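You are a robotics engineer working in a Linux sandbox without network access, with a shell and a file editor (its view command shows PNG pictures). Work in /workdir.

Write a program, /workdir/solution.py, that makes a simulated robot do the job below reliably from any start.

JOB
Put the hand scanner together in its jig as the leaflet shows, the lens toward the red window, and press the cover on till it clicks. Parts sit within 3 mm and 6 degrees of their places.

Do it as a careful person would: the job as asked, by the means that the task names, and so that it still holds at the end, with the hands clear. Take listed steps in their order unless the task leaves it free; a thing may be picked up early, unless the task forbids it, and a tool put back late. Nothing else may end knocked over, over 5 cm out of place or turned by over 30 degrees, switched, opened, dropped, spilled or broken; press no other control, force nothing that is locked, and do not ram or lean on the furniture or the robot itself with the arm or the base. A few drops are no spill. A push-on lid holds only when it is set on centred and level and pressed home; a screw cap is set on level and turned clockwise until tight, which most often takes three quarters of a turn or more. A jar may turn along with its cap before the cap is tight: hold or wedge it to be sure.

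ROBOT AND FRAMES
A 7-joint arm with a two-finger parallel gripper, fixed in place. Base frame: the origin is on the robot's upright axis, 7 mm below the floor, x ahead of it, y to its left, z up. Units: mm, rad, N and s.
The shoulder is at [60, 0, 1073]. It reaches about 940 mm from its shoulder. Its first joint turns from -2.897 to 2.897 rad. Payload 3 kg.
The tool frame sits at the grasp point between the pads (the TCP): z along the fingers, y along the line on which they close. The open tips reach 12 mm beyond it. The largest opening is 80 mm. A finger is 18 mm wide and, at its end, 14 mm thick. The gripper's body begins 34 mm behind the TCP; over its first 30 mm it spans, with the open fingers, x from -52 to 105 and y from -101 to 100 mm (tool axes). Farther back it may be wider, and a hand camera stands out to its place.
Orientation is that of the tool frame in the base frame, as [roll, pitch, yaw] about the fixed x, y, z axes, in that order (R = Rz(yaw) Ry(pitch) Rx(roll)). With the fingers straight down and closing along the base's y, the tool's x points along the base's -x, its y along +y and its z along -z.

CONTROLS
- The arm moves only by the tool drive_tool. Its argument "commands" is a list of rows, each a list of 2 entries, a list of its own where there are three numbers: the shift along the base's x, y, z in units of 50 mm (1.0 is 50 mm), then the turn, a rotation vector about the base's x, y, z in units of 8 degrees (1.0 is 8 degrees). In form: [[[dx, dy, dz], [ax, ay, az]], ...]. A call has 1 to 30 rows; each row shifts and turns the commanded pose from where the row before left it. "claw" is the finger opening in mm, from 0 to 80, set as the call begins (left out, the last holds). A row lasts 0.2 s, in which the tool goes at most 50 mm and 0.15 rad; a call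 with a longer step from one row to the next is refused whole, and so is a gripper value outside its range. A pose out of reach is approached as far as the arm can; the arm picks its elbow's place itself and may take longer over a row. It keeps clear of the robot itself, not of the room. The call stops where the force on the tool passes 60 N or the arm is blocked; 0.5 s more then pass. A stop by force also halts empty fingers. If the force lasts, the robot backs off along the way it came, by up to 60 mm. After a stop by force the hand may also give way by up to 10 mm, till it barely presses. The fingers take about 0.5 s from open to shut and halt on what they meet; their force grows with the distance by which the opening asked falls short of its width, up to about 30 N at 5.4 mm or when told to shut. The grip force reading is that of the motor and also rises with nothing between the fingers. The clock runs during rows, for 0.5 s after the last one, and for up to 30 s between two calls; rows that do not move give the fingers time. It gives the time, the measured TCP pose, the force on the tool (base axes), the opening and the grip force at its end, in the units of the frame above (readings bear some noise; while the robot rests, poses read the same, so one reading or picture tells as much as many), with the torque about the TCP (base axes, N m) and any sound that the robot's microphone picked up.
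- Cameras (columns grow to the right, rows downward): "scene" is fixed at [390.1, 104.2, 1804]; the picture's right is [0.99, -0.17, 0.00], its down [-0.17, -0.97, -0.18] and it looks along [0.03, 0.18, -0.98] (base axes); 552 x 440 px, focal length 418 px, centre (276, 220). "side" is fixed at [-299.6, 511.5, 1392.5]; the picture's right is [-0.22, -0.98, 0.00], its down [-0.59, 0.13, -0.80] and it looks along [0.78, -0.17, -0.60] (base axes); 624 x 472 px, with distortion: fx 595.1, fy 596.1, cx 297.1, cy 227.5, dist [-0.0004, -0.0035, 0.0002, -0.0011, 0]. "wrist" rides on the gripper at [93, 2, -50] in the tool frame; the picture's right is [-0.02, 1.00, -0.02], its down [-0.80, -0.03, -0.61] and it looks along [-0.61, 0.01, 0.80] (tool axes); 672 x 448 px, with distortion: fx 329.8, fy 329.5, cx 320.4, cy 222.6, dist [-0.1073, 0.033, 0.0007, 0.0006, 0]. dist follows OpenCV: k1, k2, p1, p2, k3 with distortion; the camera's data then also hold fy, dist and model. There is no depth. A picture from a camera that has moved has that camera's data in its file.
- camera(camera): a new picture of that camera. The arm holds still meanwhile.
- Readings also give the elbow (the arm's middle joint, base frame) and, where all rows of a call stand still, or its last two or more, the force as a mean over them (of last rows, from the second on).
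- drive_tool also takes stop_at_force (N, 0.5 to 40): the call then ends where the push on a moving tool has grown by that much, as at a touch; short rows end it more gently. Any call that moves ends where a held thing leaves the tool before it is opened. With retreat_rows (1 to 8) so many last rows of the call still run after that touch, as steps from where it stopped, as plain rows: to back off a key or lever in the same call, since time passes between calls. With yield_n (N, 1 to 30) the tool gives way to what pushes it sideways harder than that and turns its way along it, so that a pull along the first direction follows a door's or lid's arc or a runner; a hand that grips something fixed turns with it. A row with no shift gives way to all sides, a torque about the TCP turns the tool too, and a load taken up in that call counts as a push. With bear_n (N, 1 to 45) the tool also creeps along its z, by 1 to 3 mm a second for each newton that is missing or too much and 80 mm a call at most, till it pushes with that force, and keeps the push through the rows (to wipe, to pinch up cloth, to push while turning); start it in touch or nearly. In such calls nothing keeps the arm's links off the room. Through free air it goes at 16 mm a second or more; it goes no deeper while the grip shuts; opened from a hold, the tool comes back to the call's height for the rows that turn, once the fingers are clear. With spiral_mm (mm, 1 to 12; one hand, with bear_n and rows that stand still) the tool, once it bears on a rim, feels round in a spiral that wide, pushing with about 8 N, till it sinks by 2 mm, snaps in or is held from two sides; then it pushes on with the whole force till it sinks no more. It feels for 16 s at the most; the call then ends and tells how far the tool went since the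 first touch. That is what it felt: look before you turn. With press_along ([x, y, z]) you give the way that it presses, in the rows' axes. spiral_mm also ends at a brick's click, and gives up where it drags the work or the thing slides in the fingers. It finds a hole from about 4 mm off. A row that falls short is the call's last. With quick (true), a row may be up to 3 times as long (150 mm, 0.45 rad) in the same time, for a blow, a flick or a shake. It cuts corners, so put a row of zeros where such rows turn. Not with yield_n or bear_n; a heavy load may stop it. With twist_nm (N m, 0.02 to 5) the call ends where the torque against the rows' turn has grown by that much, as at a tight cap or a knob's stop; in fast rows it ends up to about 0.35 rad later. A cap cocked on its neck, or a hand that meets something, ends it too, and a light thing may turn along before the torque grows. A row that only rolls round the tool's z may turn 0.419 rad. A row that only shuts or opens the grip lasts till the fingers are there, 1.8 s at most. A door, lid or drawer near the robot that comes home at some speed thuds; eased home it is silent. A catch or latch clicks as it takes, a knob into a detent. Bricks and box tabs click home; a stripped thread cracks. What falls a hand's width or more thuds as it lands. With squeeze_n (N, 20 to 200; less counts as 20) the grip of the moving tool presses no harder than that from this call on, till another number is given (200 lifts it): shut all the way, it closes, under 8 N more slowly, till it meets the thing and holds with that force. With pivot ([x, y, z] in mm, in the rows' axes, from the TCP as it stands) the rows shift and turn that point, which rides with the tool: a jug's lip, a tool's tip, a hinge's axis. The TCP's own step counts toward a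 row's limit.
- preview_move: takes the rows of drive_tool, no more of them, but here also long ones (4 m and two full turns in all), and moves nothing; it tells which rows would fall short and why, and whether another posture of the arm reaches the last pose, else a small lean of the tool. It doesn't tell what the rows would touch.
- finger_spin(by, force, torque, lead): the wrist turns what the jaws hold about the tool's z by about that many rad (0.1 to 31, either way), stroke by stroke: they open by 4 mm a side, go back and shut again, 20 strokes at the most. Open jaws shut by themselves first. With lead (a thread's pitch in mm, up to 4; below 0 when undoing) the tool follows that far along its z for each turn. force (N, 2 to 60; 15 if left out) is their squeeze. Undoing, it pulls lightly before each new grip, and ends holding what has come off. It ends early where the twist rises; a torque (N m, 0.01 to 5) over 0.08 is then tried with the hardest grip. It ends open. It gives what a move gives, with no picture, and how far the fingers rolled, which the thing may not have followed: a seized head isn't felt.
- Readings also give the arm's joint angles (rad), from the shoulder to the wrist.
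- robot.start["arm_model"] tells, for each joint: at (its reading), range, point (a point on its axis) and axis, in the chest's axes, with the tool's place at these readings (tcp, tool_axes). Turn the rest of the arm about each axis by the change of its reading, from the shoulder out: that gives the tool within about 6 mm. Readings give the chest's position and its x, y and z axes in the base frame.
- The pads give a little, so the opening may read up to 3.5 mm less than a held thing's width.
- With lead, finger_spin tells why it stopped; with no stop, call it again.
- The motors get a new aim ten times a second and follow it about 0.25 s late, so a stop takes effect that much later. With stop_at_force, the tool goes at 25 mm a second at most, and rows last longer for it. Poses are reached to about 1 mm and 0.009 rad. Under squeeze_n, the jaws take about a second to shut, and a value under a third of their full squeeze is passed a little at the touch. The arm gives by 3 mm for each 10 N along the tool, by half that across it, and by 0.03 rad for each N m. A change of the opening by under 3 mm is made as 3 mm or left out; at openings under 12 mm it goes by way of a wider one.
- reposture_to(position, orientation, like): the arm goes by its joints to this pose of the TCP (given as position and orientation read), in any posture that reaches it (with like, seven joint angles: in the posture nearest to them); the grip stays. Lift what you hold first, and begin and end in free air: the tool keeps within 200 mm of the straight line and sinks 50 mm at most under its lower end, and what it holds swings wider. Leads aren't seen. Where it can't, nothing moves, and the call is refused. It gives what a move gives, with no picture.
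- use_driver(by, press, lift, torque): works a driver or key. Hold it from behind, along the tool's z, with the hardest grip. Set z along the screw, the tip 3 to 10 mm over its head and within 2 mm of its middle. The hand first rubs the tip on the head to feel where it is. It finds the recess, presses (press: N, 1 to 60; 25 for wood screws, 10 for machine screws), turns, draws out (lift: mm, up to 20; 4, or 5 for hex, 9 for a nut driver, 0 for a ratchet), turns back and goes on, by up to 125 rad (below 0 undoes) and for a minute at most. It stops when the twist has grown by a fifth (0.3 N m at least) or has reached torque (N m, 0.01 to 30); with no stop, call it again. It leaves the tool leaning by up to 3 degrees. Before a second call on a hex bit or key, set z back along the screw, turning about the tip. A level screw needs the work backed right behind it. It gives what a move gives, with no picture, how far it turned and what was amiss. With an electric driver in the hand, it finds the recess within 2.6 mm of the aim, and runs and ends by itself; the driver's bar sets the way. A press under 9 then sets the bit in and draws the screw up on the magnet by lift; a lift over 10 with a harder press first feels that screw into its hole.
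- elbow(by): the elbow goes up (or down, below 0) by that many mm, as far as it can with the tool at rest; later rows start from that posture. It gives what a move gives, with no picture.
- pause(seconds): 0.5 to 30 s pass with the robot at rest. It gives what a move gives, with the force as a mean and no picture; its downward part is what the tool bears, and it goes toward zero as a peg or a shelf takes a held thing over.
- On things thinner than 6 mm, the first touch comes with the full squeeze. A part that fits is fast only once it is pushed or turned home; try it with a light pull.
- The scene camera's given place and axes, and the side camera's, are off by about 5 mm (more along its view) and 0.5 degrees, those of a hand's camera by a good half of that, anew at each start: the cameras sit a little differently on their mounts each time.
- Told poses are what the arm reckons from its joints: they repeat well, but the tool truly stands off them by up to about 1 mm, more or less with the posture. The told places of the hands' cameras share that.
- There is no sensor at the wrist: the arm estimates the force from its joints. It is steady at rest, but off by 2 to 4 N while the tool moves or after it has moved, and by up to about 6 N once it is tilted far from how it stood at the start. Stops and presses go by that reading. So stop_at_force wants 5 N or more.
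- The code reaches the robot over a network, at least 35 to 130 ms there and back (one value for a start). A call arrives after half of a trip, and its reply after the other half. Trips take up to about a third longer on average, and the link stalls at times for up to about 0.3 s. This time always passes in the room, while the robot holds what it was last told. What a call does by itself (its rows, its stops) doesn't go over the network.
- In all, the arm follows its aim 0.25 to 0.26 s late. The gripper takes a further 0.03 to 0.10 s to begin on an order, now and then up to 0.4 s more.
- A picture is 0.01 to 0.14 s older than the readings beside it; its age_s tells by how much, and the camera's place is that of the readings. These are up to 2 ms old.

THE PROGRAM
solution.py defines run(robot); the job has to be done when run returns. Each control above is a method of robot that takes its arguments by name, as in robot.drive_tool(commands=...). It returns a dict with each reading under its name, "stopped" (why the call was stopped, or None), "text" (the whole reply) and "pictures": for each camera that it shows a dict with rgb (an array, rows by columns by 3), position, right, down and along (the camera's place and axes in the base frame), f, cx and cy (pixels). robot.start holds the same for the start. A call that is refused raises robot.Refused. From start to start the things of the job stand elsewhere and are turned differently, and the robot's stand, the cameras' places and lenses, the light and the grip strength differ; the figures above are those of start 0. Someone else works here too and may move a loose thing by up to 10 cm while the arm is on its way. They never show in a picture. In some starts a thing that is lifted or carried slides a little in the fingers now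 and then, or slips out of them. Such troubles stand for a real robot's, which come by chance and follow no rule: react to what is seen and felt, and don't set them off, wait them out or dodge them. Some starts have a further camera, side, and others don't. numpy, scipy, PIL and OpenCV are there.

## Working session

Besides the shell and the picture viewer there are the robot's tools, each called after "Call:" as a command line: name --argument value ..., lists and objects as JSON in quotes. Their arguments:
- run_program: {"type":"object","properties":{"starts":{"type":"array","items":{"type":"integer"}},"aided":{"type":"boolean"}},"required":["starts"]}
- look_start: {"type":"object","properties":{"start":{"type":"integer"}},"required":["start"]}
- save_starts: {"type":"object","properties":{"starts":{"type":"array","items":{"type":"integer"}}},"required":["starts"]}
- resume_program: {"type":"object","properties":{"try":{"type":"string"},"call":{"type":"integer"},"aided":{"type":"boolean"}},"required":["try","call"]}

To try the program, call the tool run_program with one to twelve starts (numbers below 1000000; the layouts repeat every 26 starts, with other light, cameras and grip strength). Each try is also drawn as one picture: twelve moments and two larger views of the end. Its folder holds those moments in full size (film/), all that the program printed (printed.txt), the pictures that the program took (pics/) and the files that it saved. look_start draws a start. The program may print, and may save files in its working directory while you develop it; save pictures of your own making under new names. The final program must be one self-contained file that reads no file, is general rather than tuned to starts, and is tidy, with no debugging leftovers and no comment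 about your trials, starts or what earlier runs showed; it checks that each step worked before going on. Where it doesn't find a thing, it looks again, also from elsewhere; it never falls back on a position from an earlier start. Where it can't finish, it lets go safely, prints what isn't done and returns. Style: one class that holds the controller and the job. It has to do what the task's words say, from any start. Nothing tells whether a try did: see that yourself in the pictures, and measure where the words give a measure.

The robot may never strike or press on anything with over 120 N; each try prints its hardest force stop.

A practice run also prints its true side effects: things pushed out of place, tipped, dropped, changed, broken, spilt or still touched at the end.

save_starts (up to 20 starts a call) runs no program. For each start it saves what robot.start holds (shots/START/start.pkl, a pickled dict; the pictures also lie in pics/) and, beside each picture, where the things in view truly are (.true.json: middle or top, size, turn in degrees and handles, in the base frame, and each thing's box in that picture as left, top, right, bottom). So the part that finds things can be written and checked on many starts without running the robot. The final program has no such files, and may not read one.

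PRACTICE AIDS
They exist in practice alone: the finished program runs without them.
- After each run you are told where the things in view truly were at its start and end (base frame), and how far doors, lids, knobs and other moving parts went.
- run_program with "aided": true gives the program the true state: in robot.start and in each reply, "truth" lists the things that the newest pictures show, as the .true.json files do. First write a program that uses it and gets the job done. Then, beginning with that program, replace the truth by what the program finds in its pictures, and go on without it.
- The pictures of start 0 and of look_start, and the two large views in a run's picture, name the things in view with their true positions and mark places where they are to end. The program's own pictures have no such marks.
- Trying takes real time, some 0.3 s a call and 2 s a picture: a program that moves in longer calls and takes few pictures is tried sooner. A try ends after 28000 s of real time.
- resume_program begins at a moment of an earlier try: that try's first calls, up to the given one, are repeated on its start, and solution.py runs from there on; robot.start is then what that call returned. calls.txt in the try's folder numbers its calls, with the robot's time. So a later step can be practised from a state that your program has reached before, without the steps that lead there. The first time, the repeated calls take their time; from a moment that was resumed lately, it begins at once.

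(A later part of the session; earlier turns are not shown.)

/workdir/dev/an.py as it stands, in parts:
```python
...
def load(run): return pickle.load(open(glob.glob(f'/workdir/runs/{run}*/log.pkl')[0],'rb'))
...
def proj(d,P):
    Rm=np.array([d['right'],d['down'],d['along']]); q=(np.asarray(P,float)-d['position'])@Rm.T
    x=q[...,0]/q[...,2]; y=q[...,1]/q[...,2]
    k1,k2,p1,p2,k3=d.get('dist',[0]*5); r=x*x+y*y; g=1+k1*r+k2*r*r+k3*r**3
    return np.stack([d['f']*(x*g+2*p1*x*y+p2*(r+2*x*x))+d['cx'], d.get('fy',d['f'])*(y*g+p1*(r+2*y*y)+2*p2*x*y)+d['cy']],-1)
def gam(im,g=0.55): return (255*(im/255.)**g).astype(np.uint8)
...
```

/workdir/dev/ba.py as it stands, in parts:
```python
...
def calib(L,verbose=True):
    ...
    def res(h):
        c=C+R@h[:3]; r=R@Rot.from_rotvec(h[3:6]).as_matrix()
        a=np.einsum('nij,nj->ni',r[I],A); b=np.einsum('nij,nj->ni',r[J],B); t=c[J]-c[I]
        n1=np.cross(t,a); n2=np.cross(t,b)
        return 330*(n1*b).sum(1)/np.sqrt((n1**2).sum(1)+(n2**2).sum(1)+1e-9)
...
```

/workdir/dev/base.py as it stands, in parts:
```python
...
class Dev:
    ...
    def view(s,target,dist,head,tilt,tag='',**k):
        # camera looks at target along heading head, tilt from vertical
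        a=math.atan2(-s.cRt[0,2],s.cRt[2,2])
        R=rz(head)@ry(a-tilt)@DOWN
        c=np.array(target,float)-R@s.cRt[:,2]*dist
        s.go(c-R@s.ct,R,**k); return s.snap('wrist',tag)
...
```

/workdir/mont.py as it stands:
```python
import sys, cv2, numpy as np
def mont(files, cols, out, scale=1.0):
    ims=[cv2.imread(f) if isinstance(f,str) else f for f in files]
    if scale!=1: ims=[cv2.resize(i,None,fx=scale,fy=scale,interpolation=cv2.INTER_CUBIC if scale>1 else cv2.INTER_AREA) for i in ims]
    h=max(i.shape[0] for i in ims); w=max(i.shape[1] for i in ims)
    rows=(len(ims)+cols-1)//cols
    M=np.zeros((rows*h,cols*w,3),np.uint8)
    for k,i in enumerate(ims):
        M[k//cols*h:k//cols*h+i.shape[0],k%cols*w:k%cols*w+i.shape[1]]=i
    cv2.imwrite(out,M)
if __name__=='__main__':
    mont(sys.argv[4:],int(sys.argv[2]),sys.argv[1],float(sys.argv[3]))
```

View /workdir/v/a.png

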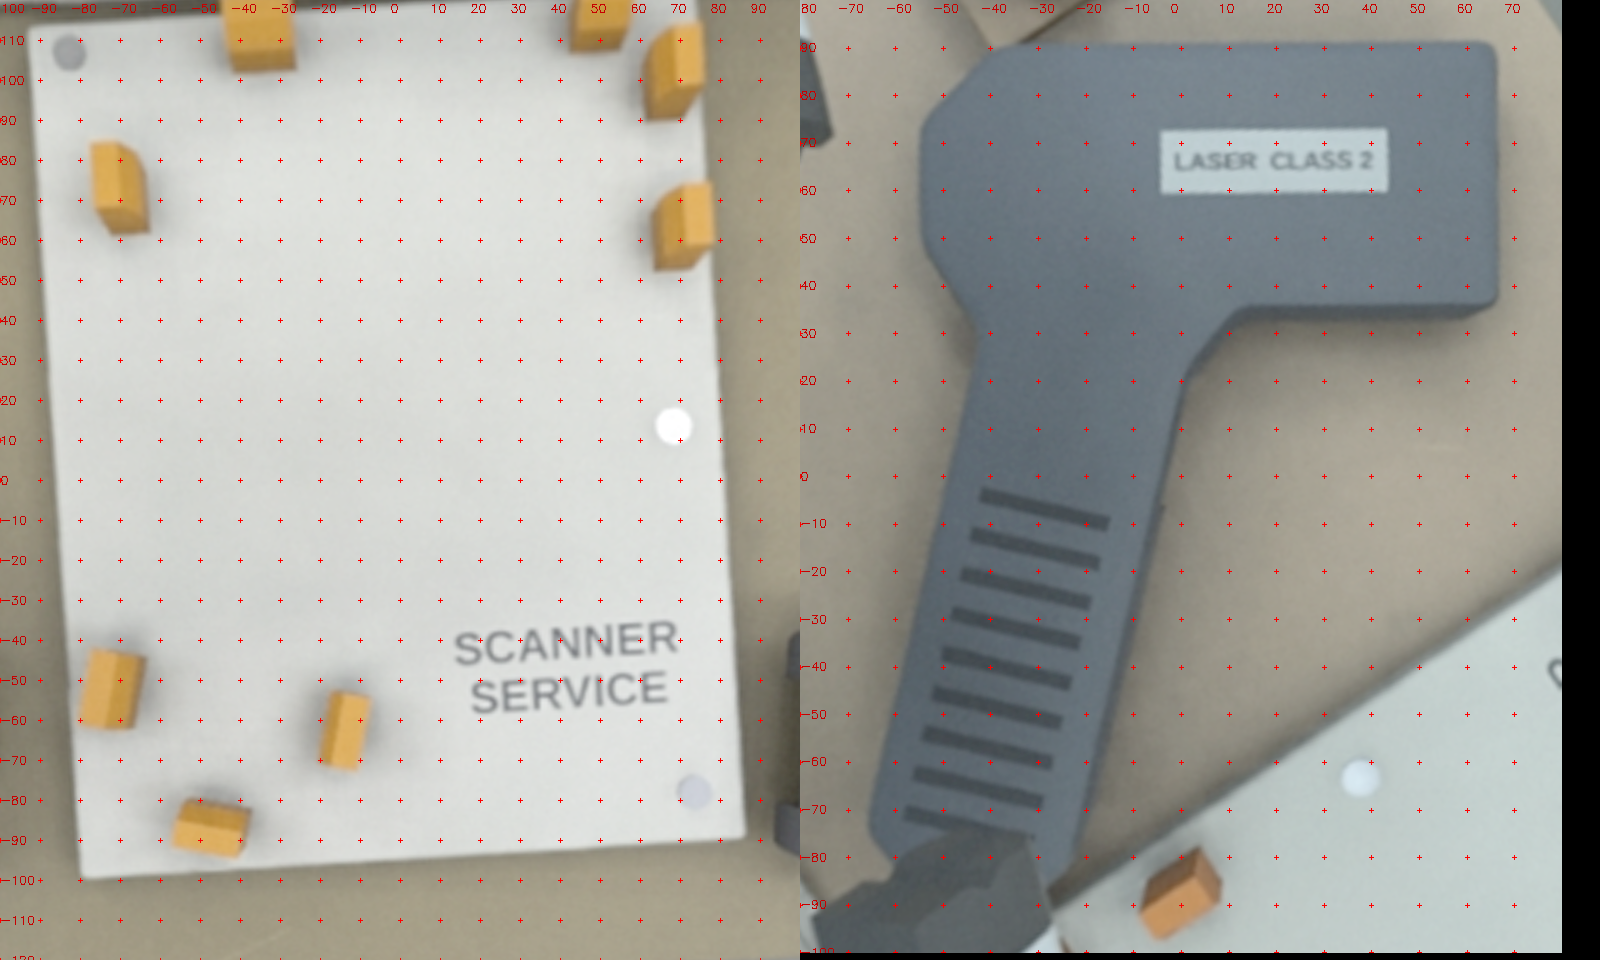

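View /workdir/v/b.png

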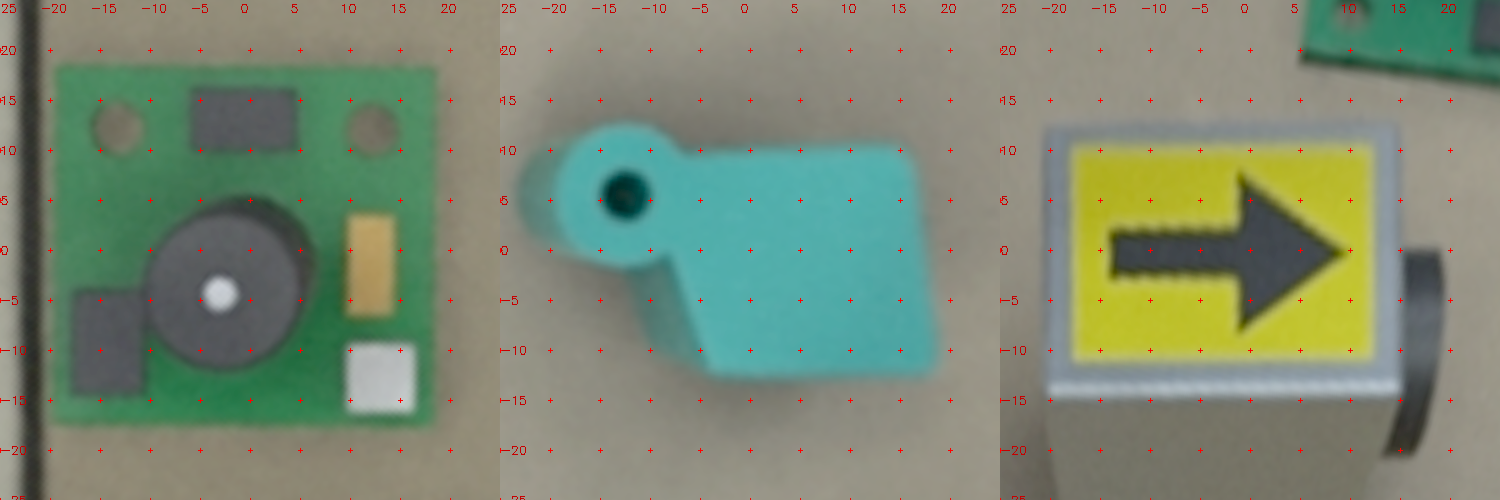

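```bash
mkdir -p /workdir/src; cd /workdir/src; cat > a_geom.py <<'E'
"""Puts the hand scanner together in its jig.

Every part is found by fitting a drawing of it to the edges in the wrist camera's pictures: on
the bench, in the fingers and in its seat. Lengths are in mm, angles in rad, poses are 4 x 4.
"""
import itertools
import math
from types import SimpleNamespace as Record

import cv2
import numpy as np
from scipy import ndimage
from scipy.spatial import ConvexHull
from scipy.spatial.transform import Rotation

PI = math.pi


# ---------------------------------------------------------------------------------- geometry

def wrap(angle):
    return (angle + PI) % (2 * PI) - PI


def unit(v):
    return v / np.maximum(np.linalg.norm(v, axis=-1, keepdims=True), 1e-9)


def twist(shift=(0, 0, 0), turn=(0, 0, 0)):
    """The pose with this origin and rotation vector."""
    pose = np.eye(4)
    pose[:3, :3] = Rotation.from_rotvec(turn).as_matrix()
    pose[:3, 3] = shift
    return pose


def planar(x=0.0, y=0.0, z=0.0, yaw=0.0):
    c, s = math.cos(yaw), math.sin(yaw)
    return np.array([[c, -s, 0, x], [s, c, 0, y], [0, 0, 1, z], [0, 0, 0, 1.0]])


def inverse(pose):
    back = np.eye(4)
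    back[:3, :3] = pose[:3, :3].T
    back[:3, 3] = -pose[:3, :3].T @ pose[:3, 3]
    return back


def carry(pose, points):
    return np.asarray(points, float) @ pose[:3, :3].T + pose[:3, 3]


def nudged(pose, shift=(0, 0, 0), turn=(0, 0, 0)):
    """The pose shifted and turned about its own origin, both in the base's axes."""
    moved = twist(pose[:3, 3] + shift, turn)
    moved[:3, :3] = moved[:3, :3] @ pose[:3, :3]
    return moved


def raised(pose, height):
    return planar(z=height) @ pose


def yaw_of(pose):
    return math.atan2(pose[1, 0] - pose[0, 1], pose[0, 0] + pose[1, 1])


def tilt_of(pose):
    return math.acos(np.clip(pose[2, 2], -1, 1))


def turn_between(a, b):
    return Rotation.from_matrix(b[:3, :3] @ a[:3, :3].T).as_rotvec()


def gap(a, b):
    """The distance and the angle between two poses."""
    return np.linalg.norm(a[:3, 3] - b[:3, 3]), np.linalg.norm(turn_between(a, b))


def lattice(*axes):
    return np.stack(np.meshgrid(*axes, indexing='ij'), -1).reshape(-1, len(axes)).astype(float)


# ------------------------------------------------------------------------------------ shapes

def rectangle(x, y, length, width, yaw=0.0):
    corners = np.array([[1, -1, 0], [1, 1, 0], [-1, 1, 0], [-1, -1, 0]]) * [length / 2, width / 2, 0]
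    return carry(planar(x, y, 0, yaw), corners)[:, :2]


def circle(x, y, radius, sides=20):
    angles = np.arange(sides) * 2 * PI / sides
    return np.c_[x + radius * np.cos(angles), y + radius * np.sin(angles)]


def inset(outline, by):
    """An anticlockwise outline with every side moved inward."""
    outline = np.asarray(outline, float)
    along = unit(np.roll(outline, -1, 0) - outline)
    after = np.c_[-along[:, 1], along[:, 0]]
    before = np.roll(after, 1, 0)
    return outline + by * (before + after) / (1 + (before * after).sum(1))[:, None]


def level(outline, z):
    return np.c_[np.asarray(outline, float), np.full(len(outline), z)]


def prism(outline, low, high):
    return np.vstack([level(outline, low), level(outline, high)])


def walls(outline, thickness, low, high):
    """One block for each side of an outline; low and high may differ from side to side."""
    outer, inner, n = np.asarray(outline, float), inset(outline, thickness), len(outline)
    low, high = np.broadcast_to(low, n), np.broadcast_to(high, n)
    return [prism([outer[i], outer[(i + 1) % n], inner[(i + 1) % n], inner[i]], low[i], high[i])
            for i in range(n)]


def rounded_box(size, radius):
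    ball = unit(lattice([0, 1], [0, 1], [0, 1])[1:]) * radius
    corner = np.array(size) / 2 - radius + ball
    return np.vstack([corner * sign for sign in lattice([-1, 1], [-1, 1], [-1, 1])]) + [0, 0, size[2] / 2]


def block_edges(hull):
    """(corner, corner, normal, normal) for every true edge of a convex block."""
    for face, others in enumerate(hull.neighbors):
        for corner, other in enumerate(others):
            left, right = hull.equations[face, :3], hull.equations[other, :3]
            if other > face and left @ right < 0.9995:
                yield (*np.delete(hull.simplices[face], corner), left, right)


def make_shape(bodies, prints=(), spacing=1.5):
    """Samples the edges of a thing. A body is a list of convex blocks fused into one piece, a
    print is a closed line on a face that looks up."""
    blocks = [block for body in bodies for block in body]
    corners = np.vstack(blocks + list(prints))
    rows, planes, first = [], [], 0

    def sample(a, b, left, right, sharp, fused=()):
        count = max(1, round(np.linalg.norm(corners[b] - corners[a]) / spacing))
        share = (np.arange(count) + 0.5) / count
        points = corners[a] + share[:, None] * (corners[b] - corners[a])
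        free = np.ones(count, bool)
        for other in fused:
            free &= (points @ other.equations[:, :3].T + other.equations[:, 3]).max(1) > 0.05
        rows.extend((a, b, s, sharp, *left, *right) for s in share[free])

    for body in bodies:
        hulls = [ConvexHull(block) for block in body]
        for hull in hulls:
            for a, b, left, right in block_edges(hull):
                sample(first + a, first + b, left, right, left @ right < 0.6,
                       [other for other in hulls if other is not hull])
            planes.append(np.unique(hull.equations.round(5), axis=0))
            first += len(hull.points)
    for line in prints:
        for i in range(len(line)):
            sample(first + i, first + (i + 1) % len(line), (0, 0, 1), (0, 0, 1), True)
        first += len(line)
    rows = np.array(rows, float)
    a, b = corners[rows[:, 0].astype(int)], corners[rows[:, 1].astype(int)]
    solid = np.vstack(blocks)
    return Record(points=a + rows[:, 2:3] * (b - a), tangents=unit(b - a), sharp=rows[:, 3] > 0,
                  left=rows[:, 4:7], right=rows[:, 7:10], blocks=blocks, planes=np.vstack(planes),
                  starts=np.cumsum([0] + [len(p) for p in planes[:-1]]),
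                  rows=rows, allcorners=corners,  # DEV
                  corners=solid[ConvexHull(solid).vertices], middle=(solid.min(0) + solid.max(0)) / 2,
                  radius=np.linalg.norm(np.ptp(solid, axis=0)) / 2)


def hidden_by(shape, pose, eye, points):
    """Which points the shape hides from the eye."""
    back = inverse(pose)
    eye, points = carry(back, eye), carry(back, points)
    rays = unit(eye - points)
    hidden = np.zeros(len(points), bool)
    near = np.linalg.norm(np.cross(shape.middle - points, rays), axis=1) < shape.radius
    if near.any():
        outside = points[near] @ shape.planes[:, :3].T + shape.planes[:, 3] + 0.03
        slope = rays[near] @ shape.planes[:, :3].T
        slope[np.abs(slope) < 1e-9] = 1e-9
        meet = -outside / slope
        enter = np.maximum.reduceat(np.where(slope < 0, meet, 0), shape.starts, axis=1)
        leave = np.minimum.reduceat(np.where(slope > 0, meet, np.inf), shape.starts, axis=1)
        hidden[near] = (leave > np.maximum(enter, 0)).any(1)
    return hidden


def clearance(shape, pose, points):
    """About how far each point lies outside the shape; below zero inside."""
    outside = carry(inverse(pose), points) @ shape.planes[:, :3].T + shape.planes[:, 3]
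    return np.maximum.reduceat(outside, shape.starts, axis=1).min(1)


E
cat > c_edges.py <<'E'
# ---------------------------------------------------------------------------------- pictures

def make_view(picture):
    told = np.eye(4)
    axes = np.array([picture['right'], picture['down'], picture['along']], float).T
    told[:3, :3] = Rotation.from_matrix(axes).as_matrix()
    told[:3, 3] = picture['position']
    lens = np.array([[picture['f'], 0, picture['cx']],
                     [0, picture.get('fy', picture['f']), picture['cy']], [0, 0, 1.0]])
    return Record(image=cv2.GaussianBlur(picture['rgb'].astype(np.float32), (0, 0), 0.6), told=told,
                  pose=told, lens=lens, bend=np.array(picture.get('dist', np.zeros(5)), float), screens=[])


def project(view, points):
    """Pixels of points; those behind the camera or far to its side land far outside the picture."""
    local = (np.asarray(points, float) - view.pose[:3, 3]) @ view.pose[:3, :3]
    depth = np.maximum(local[..., 2], 1e-3)
    x, y = local[..., 0] / depth, local[..., 1] / depth
    k1, k2, p1, p2, k3 = view.bend
    r = np.minimum(x * x + y * y, 4.0)
    gain = 1 + r * (k1 + r * (k2 + r * k3))
    x, y = np.clip(x, -9, 9), np.clip(y, -9, 9)
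    u = x * gain + 2 * p1 * x * y + p2 * (r + 2 * x * x)
    v = y * gain + 2 * p2 * x * y + p1 * (r + 2 * y * y)
    return np.stack([view.lens[0, 0] * u + view.lens[0, 2], view.lens[1, 1] * v + view.lens[1, 2]], -1)


def sight_lines(view, pixels):
    flat = cv2.undistortPointsIter(np.asarray(pixels, float).reshape(-1, 1, 2), view.lens, view.bend,
                                   None, None, (3, 30, 1e-8)).reshape(-1, 2)
    return unit(np.c_[flat, np.ones(len(flat))]) @ view.pose[:3, :3].T


def on_level(view, pixels, z):
    rays, eye = sight_lines(view, pixels), view.pose[:3, 3]
    return eye + rays * ((z - eye[2]) / np.minimum(rays[:, 2:], -1e-3))


def in_picture(view, pixels, margin=3):
    rows, columns = view.image.shape[:2]
    return ((pixels >= margin) & (pixels <= [columns - 1 - margin, rows - 1 - margin])).all(-1)


def read(image, pixels):
    """The image at an n x m x 2 array of pixels."""
    return cv2.remap(image, pixels.astype(np.float32), None, cv2.INTER_LINEAR, borderMode=cv2.BORDER_REPLICATE)


def silhouette(view, shape, pose):
    mask = np.zeros(view.image.shape[:2], np.uint8)
    for block in shape.blocks:
        pixels = np.round(project(view, carry(pose, block)) * 8).astype(np.int32)
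        cv2.fillConvexPoly(mask, cv2.convexHull(pixels), 1, shift=3)
    return mask > 0


# ------------------------------------------------------------------------------ edge fitting

def seen_edges(view, shape, pose, others=()):
    """The edge points of a shape that show in a view, each with its pixel, the way across the
    edge there, and the pixels it goes that way for each mm that the point moves."""
    eye = view.pose[:3, 3]
    toward = unit(carry(inverse(pose), eye) - shape.points)
    left, right = (toward * shape.left).sum(1), (toward * shape.right).sum(1)
    index = np.flatnonzero((left * right < 0) | (shape.sharp & (np.minimum(left, right) > 0.12)))
    index = index[in_picture(view, project(view, carry(pose, shape.points[index])))]
    for screen, place in [(shape, pose), *view.screens, *others]:
        index = index[~hidden_by(screen, place, eye, carry(pose, shape.points[index]))]
    points = carry(pose, shape.points[index])
    pixels = project(view, points)
    slopes = np.stack([project(view, points + 0.1 * axis) - pixels for axis in np.eye(3)], -1) * 10
    along = np.einsum('nij,nj->ni', slopes, shape.tangents[index] @ pose[:3, :3].T)
    across = unit(along)[:, ::-1] * [1, -1]
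    return Record(view=view, points=points, pixels=pixels, across=across,
                  index=index,  # DEV
                  weight=np.minimum(np.linalg.norm(along, axis=1) / 2, 1),
                  pull=np.einsum('ni,nij->nj', across, slopes))


def edge_profiles(edges, reach):
    """How much of an edge, from 0 to 1, lies at each half pixel across each edge point, and
    exactly where."""
    steps = np.arange(-2 * reach - 2, 2 * reach + 3) / 2
    line = edges.pixels[:, None] + steps[None, :, None] * edges.across[:, None]
    along = (edges.across[:, ::-1] * [1, -1])[:, None]
    colour = sum(read(edges.view.image, line + side * along) for side in (-1.3, 0, 1.3)) / 3
    change = colour[:, 2:] - colour[:, :-2]
    grey = change.mean(2)
    slope = np.sqrt(grey ** 2 + 4 * ((change - grey[..., None]) ** 2).mean(2))
    slope = ndimage.gaussian_filter1d(slope, 0.8, axis=1)
    before, here, after = slope[:, :-2], slope[:, 1:-1], slope[:, 2:]
    contrast = here / (colour[:, 2:-2].mean(2) + 25)
    rival = ndimage.maximum_filter1d(here, 11, axis=1)
    peak = (here > before) & (here >= after) & (here > 0.3 * rival)
    strength = peak * contrast ** 2 / (contrast ** 2 + 0.025 ** 2) * (0.7 + 0.3 * np.minimum(contrast / 0.15, 1))
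    exact = steps[2:-2] + 0.25 * np.clip((after - before) / np.maximum(2 * here - before - after, 1e-6), -1, 1)
    return strength, exact


def nearest_edges(edges, spread):
    """For each edge point, how far off the likeliest edge in the picture is, and its strength."""
    strength, exact = edge_profiles(edges, math.ceil(2 * spread) + 1)
    best = (strength * np.exp(-0.5 * (exact / spread) ** 2)).argmax(1)
    rows = np.arange(len(best))
    return exact[rows, best], strength[rows, best]


def twist_rows(edges, origin):
    return np.c_[edges.pull, np.cross(edges.points - origin, edges.pull)]


def edges_in(views, shape, pose, others):
    found = [seen_edges(view, shape, pose, others) for view in views]
    return [edges for edges in found if len(edges.points) >= 5]


def best_nudge(views, shape, pose, nudges, others=(), blur=1.0):
    """The pose after that one of the small twists which lays most of the drawing on edges."""
    score = np.zeros(len(nudges))
    for edges in edges_in(views, shape, pose, others):
        moves = twist_rows(edges, pose[:3, 3])
        keep = slice(None, None, 1 + len(moves) // 350)
        offsets = moves[keep].astype(np.float32) @ nudges.T.astype(np.float32)
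        reach = int(min(np.abs(offsets).max() + 2, 60))
        strength = edge_profiles(edges, reach)[0][keep] * edges.weight[keep, None]
        strength = ndimage.gaussian_filter1d(strength, 2 * blur, axis=1, mode='constant')
        columns = np.clip(np.rint(2 * offsets).astype(int) + 2 * reach, 0, 4 * reach)
        score += np.take_along_axis(strength, columns, 1).sum(0)
    best = nudges[score.argmax()] if score.any() else np.zeros(6)
    return nudged(pose, best[:3], best[3:])


def fit_pose(views, shape, pose, slack, others=(), prior=None, spreads=(2.5, 1.8, 1.2, 1.0, 0.8)):
    """Draws the pose onto the nearest edges. slack tells how far it is likely to be from the
    prior, along and about the base's axes. Gives the pose and the share of edges that match."""
    prior = pose if prior is None else prior
    stiffness = np.diag(1 / np.square(slack)) if np.ndim(slack) == 1 else np.linalg.inv(slack)
    match = 0.0
    for spread in spreads:
        normal = stiffness.copy()
        drive = stiffness @ np.r_[prior[:3, 3] - pose[:3, 3], turn_between(pose, prior)]
        hits, total = 0.0, 8.0
        for edges in edges_in(views, shape, pose, others):
            offset, strength = nearest_edges(edges, spread)
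            trust = edges.weight * strength / (1 + (offset / spread) ** 2) ** 2
            rows = twist_rows(edges, pose[:3, 3])
            normal += (rows.T * trust) @ rows
            drive += rows.T @ (trust * offset)
            hits += (edges.weight * strength * np.exp(-0.5 * offset ** 2)).sum()
            total += edges.weight.sum()
        step = np.linalg.solve(normal, drive)
        pose, match = nudged(pose, step[:3], step[3:]), hits / total
    return pose, match


E
cat > ../dev/geo.py <<'E'
# parametric drawings, for measuring
import sys; sys.path.insert(0,'/workdir/dev')
from an import load, mont, gam, corr
exec(open('/workdir/src/a_geom.py').read()+open('/workdir/src/c_edges.py').read())
import json, os, pickle
A=np.array
def outline(p):
    o=A(p['out']).reshape(-1,2); n=p['notch']
    # 0 front low,1 front top,...,9 handle right bottom,10 notch top,11 neck
    d=unit(o[9]-o[10])
    return np.vstack([o[0],[o[0,0],n[0]],[o[1,0],n[1]],o[1:10],o[10]+d*n[2],o[10:]])
def shell(p):
    o=outline(p); H=p['H']; hi=np.full(len(o),H[0]); hi[1]=H[1]; hi[12]=H[2]
    t=p['t'][0]; f=p['floor'][0]; i=inset(o,t)
    body=walls(o,t,0,hi)+[prism(i[ix],0,f) for ix in ([0,3,4,5,6,7,14],[7,13,14],[7,8,9,10,11,13])]
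    for k in ('mp','wp','bp'):
        q=p[k]; body+=walls(rectangle(q[0],q[1],q[2],q[3],math.radians(q[6]) if len(q)>6 else 0),q[4],f,q[5])
    q=p['posts']
    for x,y in ((q[0]-q[1],q[2]),(q[0]+q[1],q[2])):
        body+=[prism(circle(x,y,q[4],12),f,q[5]),prism(circle(x,y,q[6],8),q[5],q[7])]
    body+=[prism(circle(q[0],q[3],q[4],12),f,q[5])]
    q=p['piv']; body+=[prism(circle(q[0],q[1],q[2],12),f,q[3]),prism(circle(q[0],q[1],q[4],8),q[3],q[5])]
    tabs=[]; g=p['tabg']
    for (x,y,l),a in zip(A(p['tabs']).reshape(-1,3),(0,0,0,90,77.3,75.6)):
        tabs.append([prism(rectangle(x,y,l,g[0],math.radians(a)),g[1],g[2])])
    return [body]+tabs,[]
def cover(p):
    o=outline(p); H=p['H']; lo=np.zeros(len(o)); lo[1]=H[2]; lo[12]=H[3]
    i=inset(o,p['in'][0])
    body=walls(o,3,lo,H[1])+[np.vstack([level(o[ix],H[1]),level(i[ix],H[0])]) for ix in ([0,3,4,5,6,7,14],[7,13,14],[7,8,9,10,11,13])]
    q=p['rib']; a=math.radians(q[4])
    pr=[level(rectangle(*p['lab']),H[0]+.1)]+[level(rectangle(q[0]+j*q[5]*math.sin(a),q[1]-j*q[5]*math.cos(a),q[2],q[3],a),H[0]+q[6]) for j in range(9)]
    return [body],pr
def jig(p):
    q=p['plate']; z=q[4]; g=p['pg']; B=[[prism(rectangle(*q[:4]),0,z)]]
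    for (x,y,l),a in zip(A(p['posts']).reshape(-1,3),[0,0,90,90,180]+list(p['ang'])):
        s=[(0,z),(g[0],z),(g[0],g[1]),(g[2],g[1]),(0,g[3])]
        B.append([carry(planar(x,y,0,math.radians(a)),[(u,v*l/2,w) for u,w in s for v in (-1,1)])])
    return B,[level(circle(x,y,p['sr'][0],12),z+.3) for x,y in A(p['scr']).reshape(-1,2)]
def module(p):
    L,W,H=p['box']; q=p['lens']; c=circle(0,q[1],q[2])
    lens=np.vstack([np.c_[np.full(len(c),x),c] for x in (L/2,q[0])]); a=p['arrow']
    return [[prism(rectangle(0,0,L,W),0,H)],[lens]],[level(rectangle(0,0,*p['lab'][:2]),p['lab'][2]),level([(a[0],-a[3]),(a[1],-a[3]),(a[1],-a[4]),(a[2],0),(a[1],a[4]),(a[1],a[3]),(a[0],a[3])],p['lab'][2])]
def battery(p): return [[rounded_box(p['box'],p['r'][0])]],[]
def window(p): return [[prism(rectangle(0,0,*p['box'][:2]),0,p['box'][2])]],[]
def board(p):
    L,W,H=p['box']; q=p['cyl']; h=p['hole']
    return [[prism(rectangle(0,0,L,W),0,H)],[prism(circle(q[0],q[1],q[2]),H,q[3])]],[level(circle(s*h[0],h[1],h[2],10),H) for s in (-1,1)]+[level(rectangle(*c),H+p['ch'][0]) for c in A(p['chips']).reshape(-1,4)]+[level(circle(q[0],q[1],q[4],8),q[3]+.1)]
def trigger(p):
    q=p['eye']; H=p['H'][0]
    return [[prism(circle(0,0,q[0]),0,H),prism(A(p['blade']).reshape(-1,2),0,H)]],[level(circle(0,0,q[1],10),H)]
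def tray(p):
    q=p['plate']; s=p['slot']; b=p['blk']
    return [[prism(rectangle(0,0,q[0],q[1]),0,q[2])],walls(rectangle(*s[:4]),s[4],q[2],s[5]),[prism(rectangle(*b[:4]),q[2],b[4])]],[]
OUT=[68.5,35,68.5,92.5,-40,92.5,-57,76,-57,50,-45,30,-69.5,-79,-60,-89,-35,-93.5,-25.5,-86,2,21,13,35]
P0=dict(
 shell=dict(out=OUT,notch=[47,80,31.5],H=[24,12,10],t=[3],floor=[3],mp=[27,63.5,45,37,2.5,13],wp=[59.5,63.5,10,48,2,15],bp=[-37.5,-45,27,80,2.3,13,-13],posts=[-19.5,13,73.5,50,4.4,22,1.6,29],piv=[-18.5,16,5.2,11,1.6,24],tabs=[-18,88,18,47,88,15,47,39.5,15,-52.5,63,18,-60.5,-62,18,-25.5,-70,18],tabg=[2,16,30]),
 cover=dict(out=OUT,notch=[47,80,31.5],H=[26,23,15,15],lab=[19.5,66.3,48,13.3],rib=[-29,-7,27.5,3,-13,8.6,.3],**{'in':[2.3]}),
 jig=dict(plate=[0,0,168,215,8],pg=[9.5,23,4,17],posts=[69.8,42,15,69.8,80,15,56,93.5,13,-28,93.5,17,-58,63,17,-66,-58,19,-47.5,-92.3,17,-22,-68,19],ang=[167.3,259.8,-14.4],scr=[-74,99,73,-3,73,-96],sr=[4.5]),
 module=dict(box=[35.6,27.5,38.7],lens=[23.5,24,10.5],lab=[30.5,21.5,39],arrow=[-11.3,1.8,12.5,2.3,8]),
 battery=dict(box=[20.5,71,40],r=[3]), window=dict(box=[3,41,41]),
 board=dict(box=[38.7,36.7,2.2],cyl=[0,-1.5,7.4,17.3,1.6],hole=[13,11.8,2.7],chips=[0,12.7,11,6.5,-13.7,-9.8,7.6,11,12.7,-2,4.8,10.3,13.7,-13.4,7,7],ch=[.3]),
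 trigger=dict(eye=[7.1,2.6],H=[27],blade=[2,4,28.8,5,31.7,-18,8.3,-18.5]),
)
FN='/workdir/dev/params.json'
P=json.load(open(FN)) if os.path.exists(FN) else {}
for k in P0: P.setdefault(k,P0[k])
def build(n,p,k=1.):
    b,pr=globals()[n](p); return make_shape([[x*k for x in y] for y in b],[x*k for x in pr],1.5 if n not in('jig','shell','cover') else 2.)
def corners(n,p):
    b,pr=globals()[n](p); return np.vstack([x for y in b for x in y]+pr)
FING=make_shape([[prism(rectangle(0,7,23,19),-11,14),np.vstack([level(rectangle(0,9,24,18),-10),level(rectangle(0,17,30,30),-45)])]])
def mk(d,h):
    v=make_view(d); v.pose=v.told@twist(h[:3],h[3:]); T=np.eye(4); T[:3,:3]=d['R']; T[:3,3]=d['p']
    v.screens=[(FING,T@planar(yaw=a)@planar(y=d['grip']/2)) for a in (0,PI)]; v.d=d; v.tool=T; return v
def draw(v,items,box=None,z=3,g=.6):
    im=gam(np.clip(v.image,0,255)[:,:,::-1],g); E=[seen_edges(v,s,T) for s,T in items]; px=np.vstack([e.pixels for e in E])
    if box is None: lo=np.maximum(px.min(0)-10,0).astype(int); hi=(px.max(0)+10).astype(int)
    else: lo,hi=A(box[:2]),A(box[2:])
    im=im[lo[1]:hi[1],lo[0]:hi[0]]
    if z>20: z=z/max(im.shape[:2])
    im=cv2.resize(im,None,fx=z,fy=z,interpolation=cv2.INTER_CUBIC)
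    for q in (px-lo+.5)*z-.5: cv2.circle(im,tuple(np.round(q*8).astype(int).tolist()),6,(0,0,255),-1,cv2.LINE_AA,3)
    return im
def tpose(t,sh):
    T=planar(t['centre'][0],t['centre'][1],t['foot_top_z'][0],math.radians(t['yaw'])); return T@planar(-sh.middle[0],-sh.middle[1])
NUD=lambda r,a,zr=0: np.insert(lattice(np.linspace(-r,r,13),np.linspace(-r,r,13),np.linspace(-zr,zr,5 if zr else 1),np.linspace(-a,a,9)),[3,3],0,1)
E
cd ../dev; cat > g1.py <<'E'
from geo import *
M=load('005'); g=np.load('h005.npy'); L=load('007'); h=np.load('h007.npy')
ims=[]
for n,D,hh,k,ix in (('shell',M,g,1,(19,22)),('jig',L,h,.988,(13,)),('cover',M,g,1,(34,))):
    sh=build(n,P[n],k); V={i:mk(d,hh) for i,d in enumerate(D) if d['tag']==n}
    T=tpose(D[-1]['truth'][n],sh) if n!='jig' else planar(490,410,742.4,math.radians(-46))@planar(-3,12,0,math.radians(3.5))
    T=best_nudge(V.values(),sh,T,NUD(3,.02,1)); T,m=fit_pose(V.values(),sh,T,[3,3,1,1e-4,1e-4,.1]); print(n,T[:3,3],math.degrees(yaw_of(T)),m)
    ims+=[draw(V[i],[(sh,T)],z=900) for i in ix]
mont(ims,2,'../v/a.png')
E
time python3 g1.py
```

```text
shell [351.08913829 544.11443783 734.67061356] -25.03664329283611 0.5382155455742761
jig [496.44593086 420.56836663 742.33102793] -42.77917861292816 0.466484204176281
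cover [612.92975968 337.81095201 733.55987122] -163.77333375585823 0.7083149909219865
real	0m2.847s
user	0m4.321s
sys	0m0.406s
```

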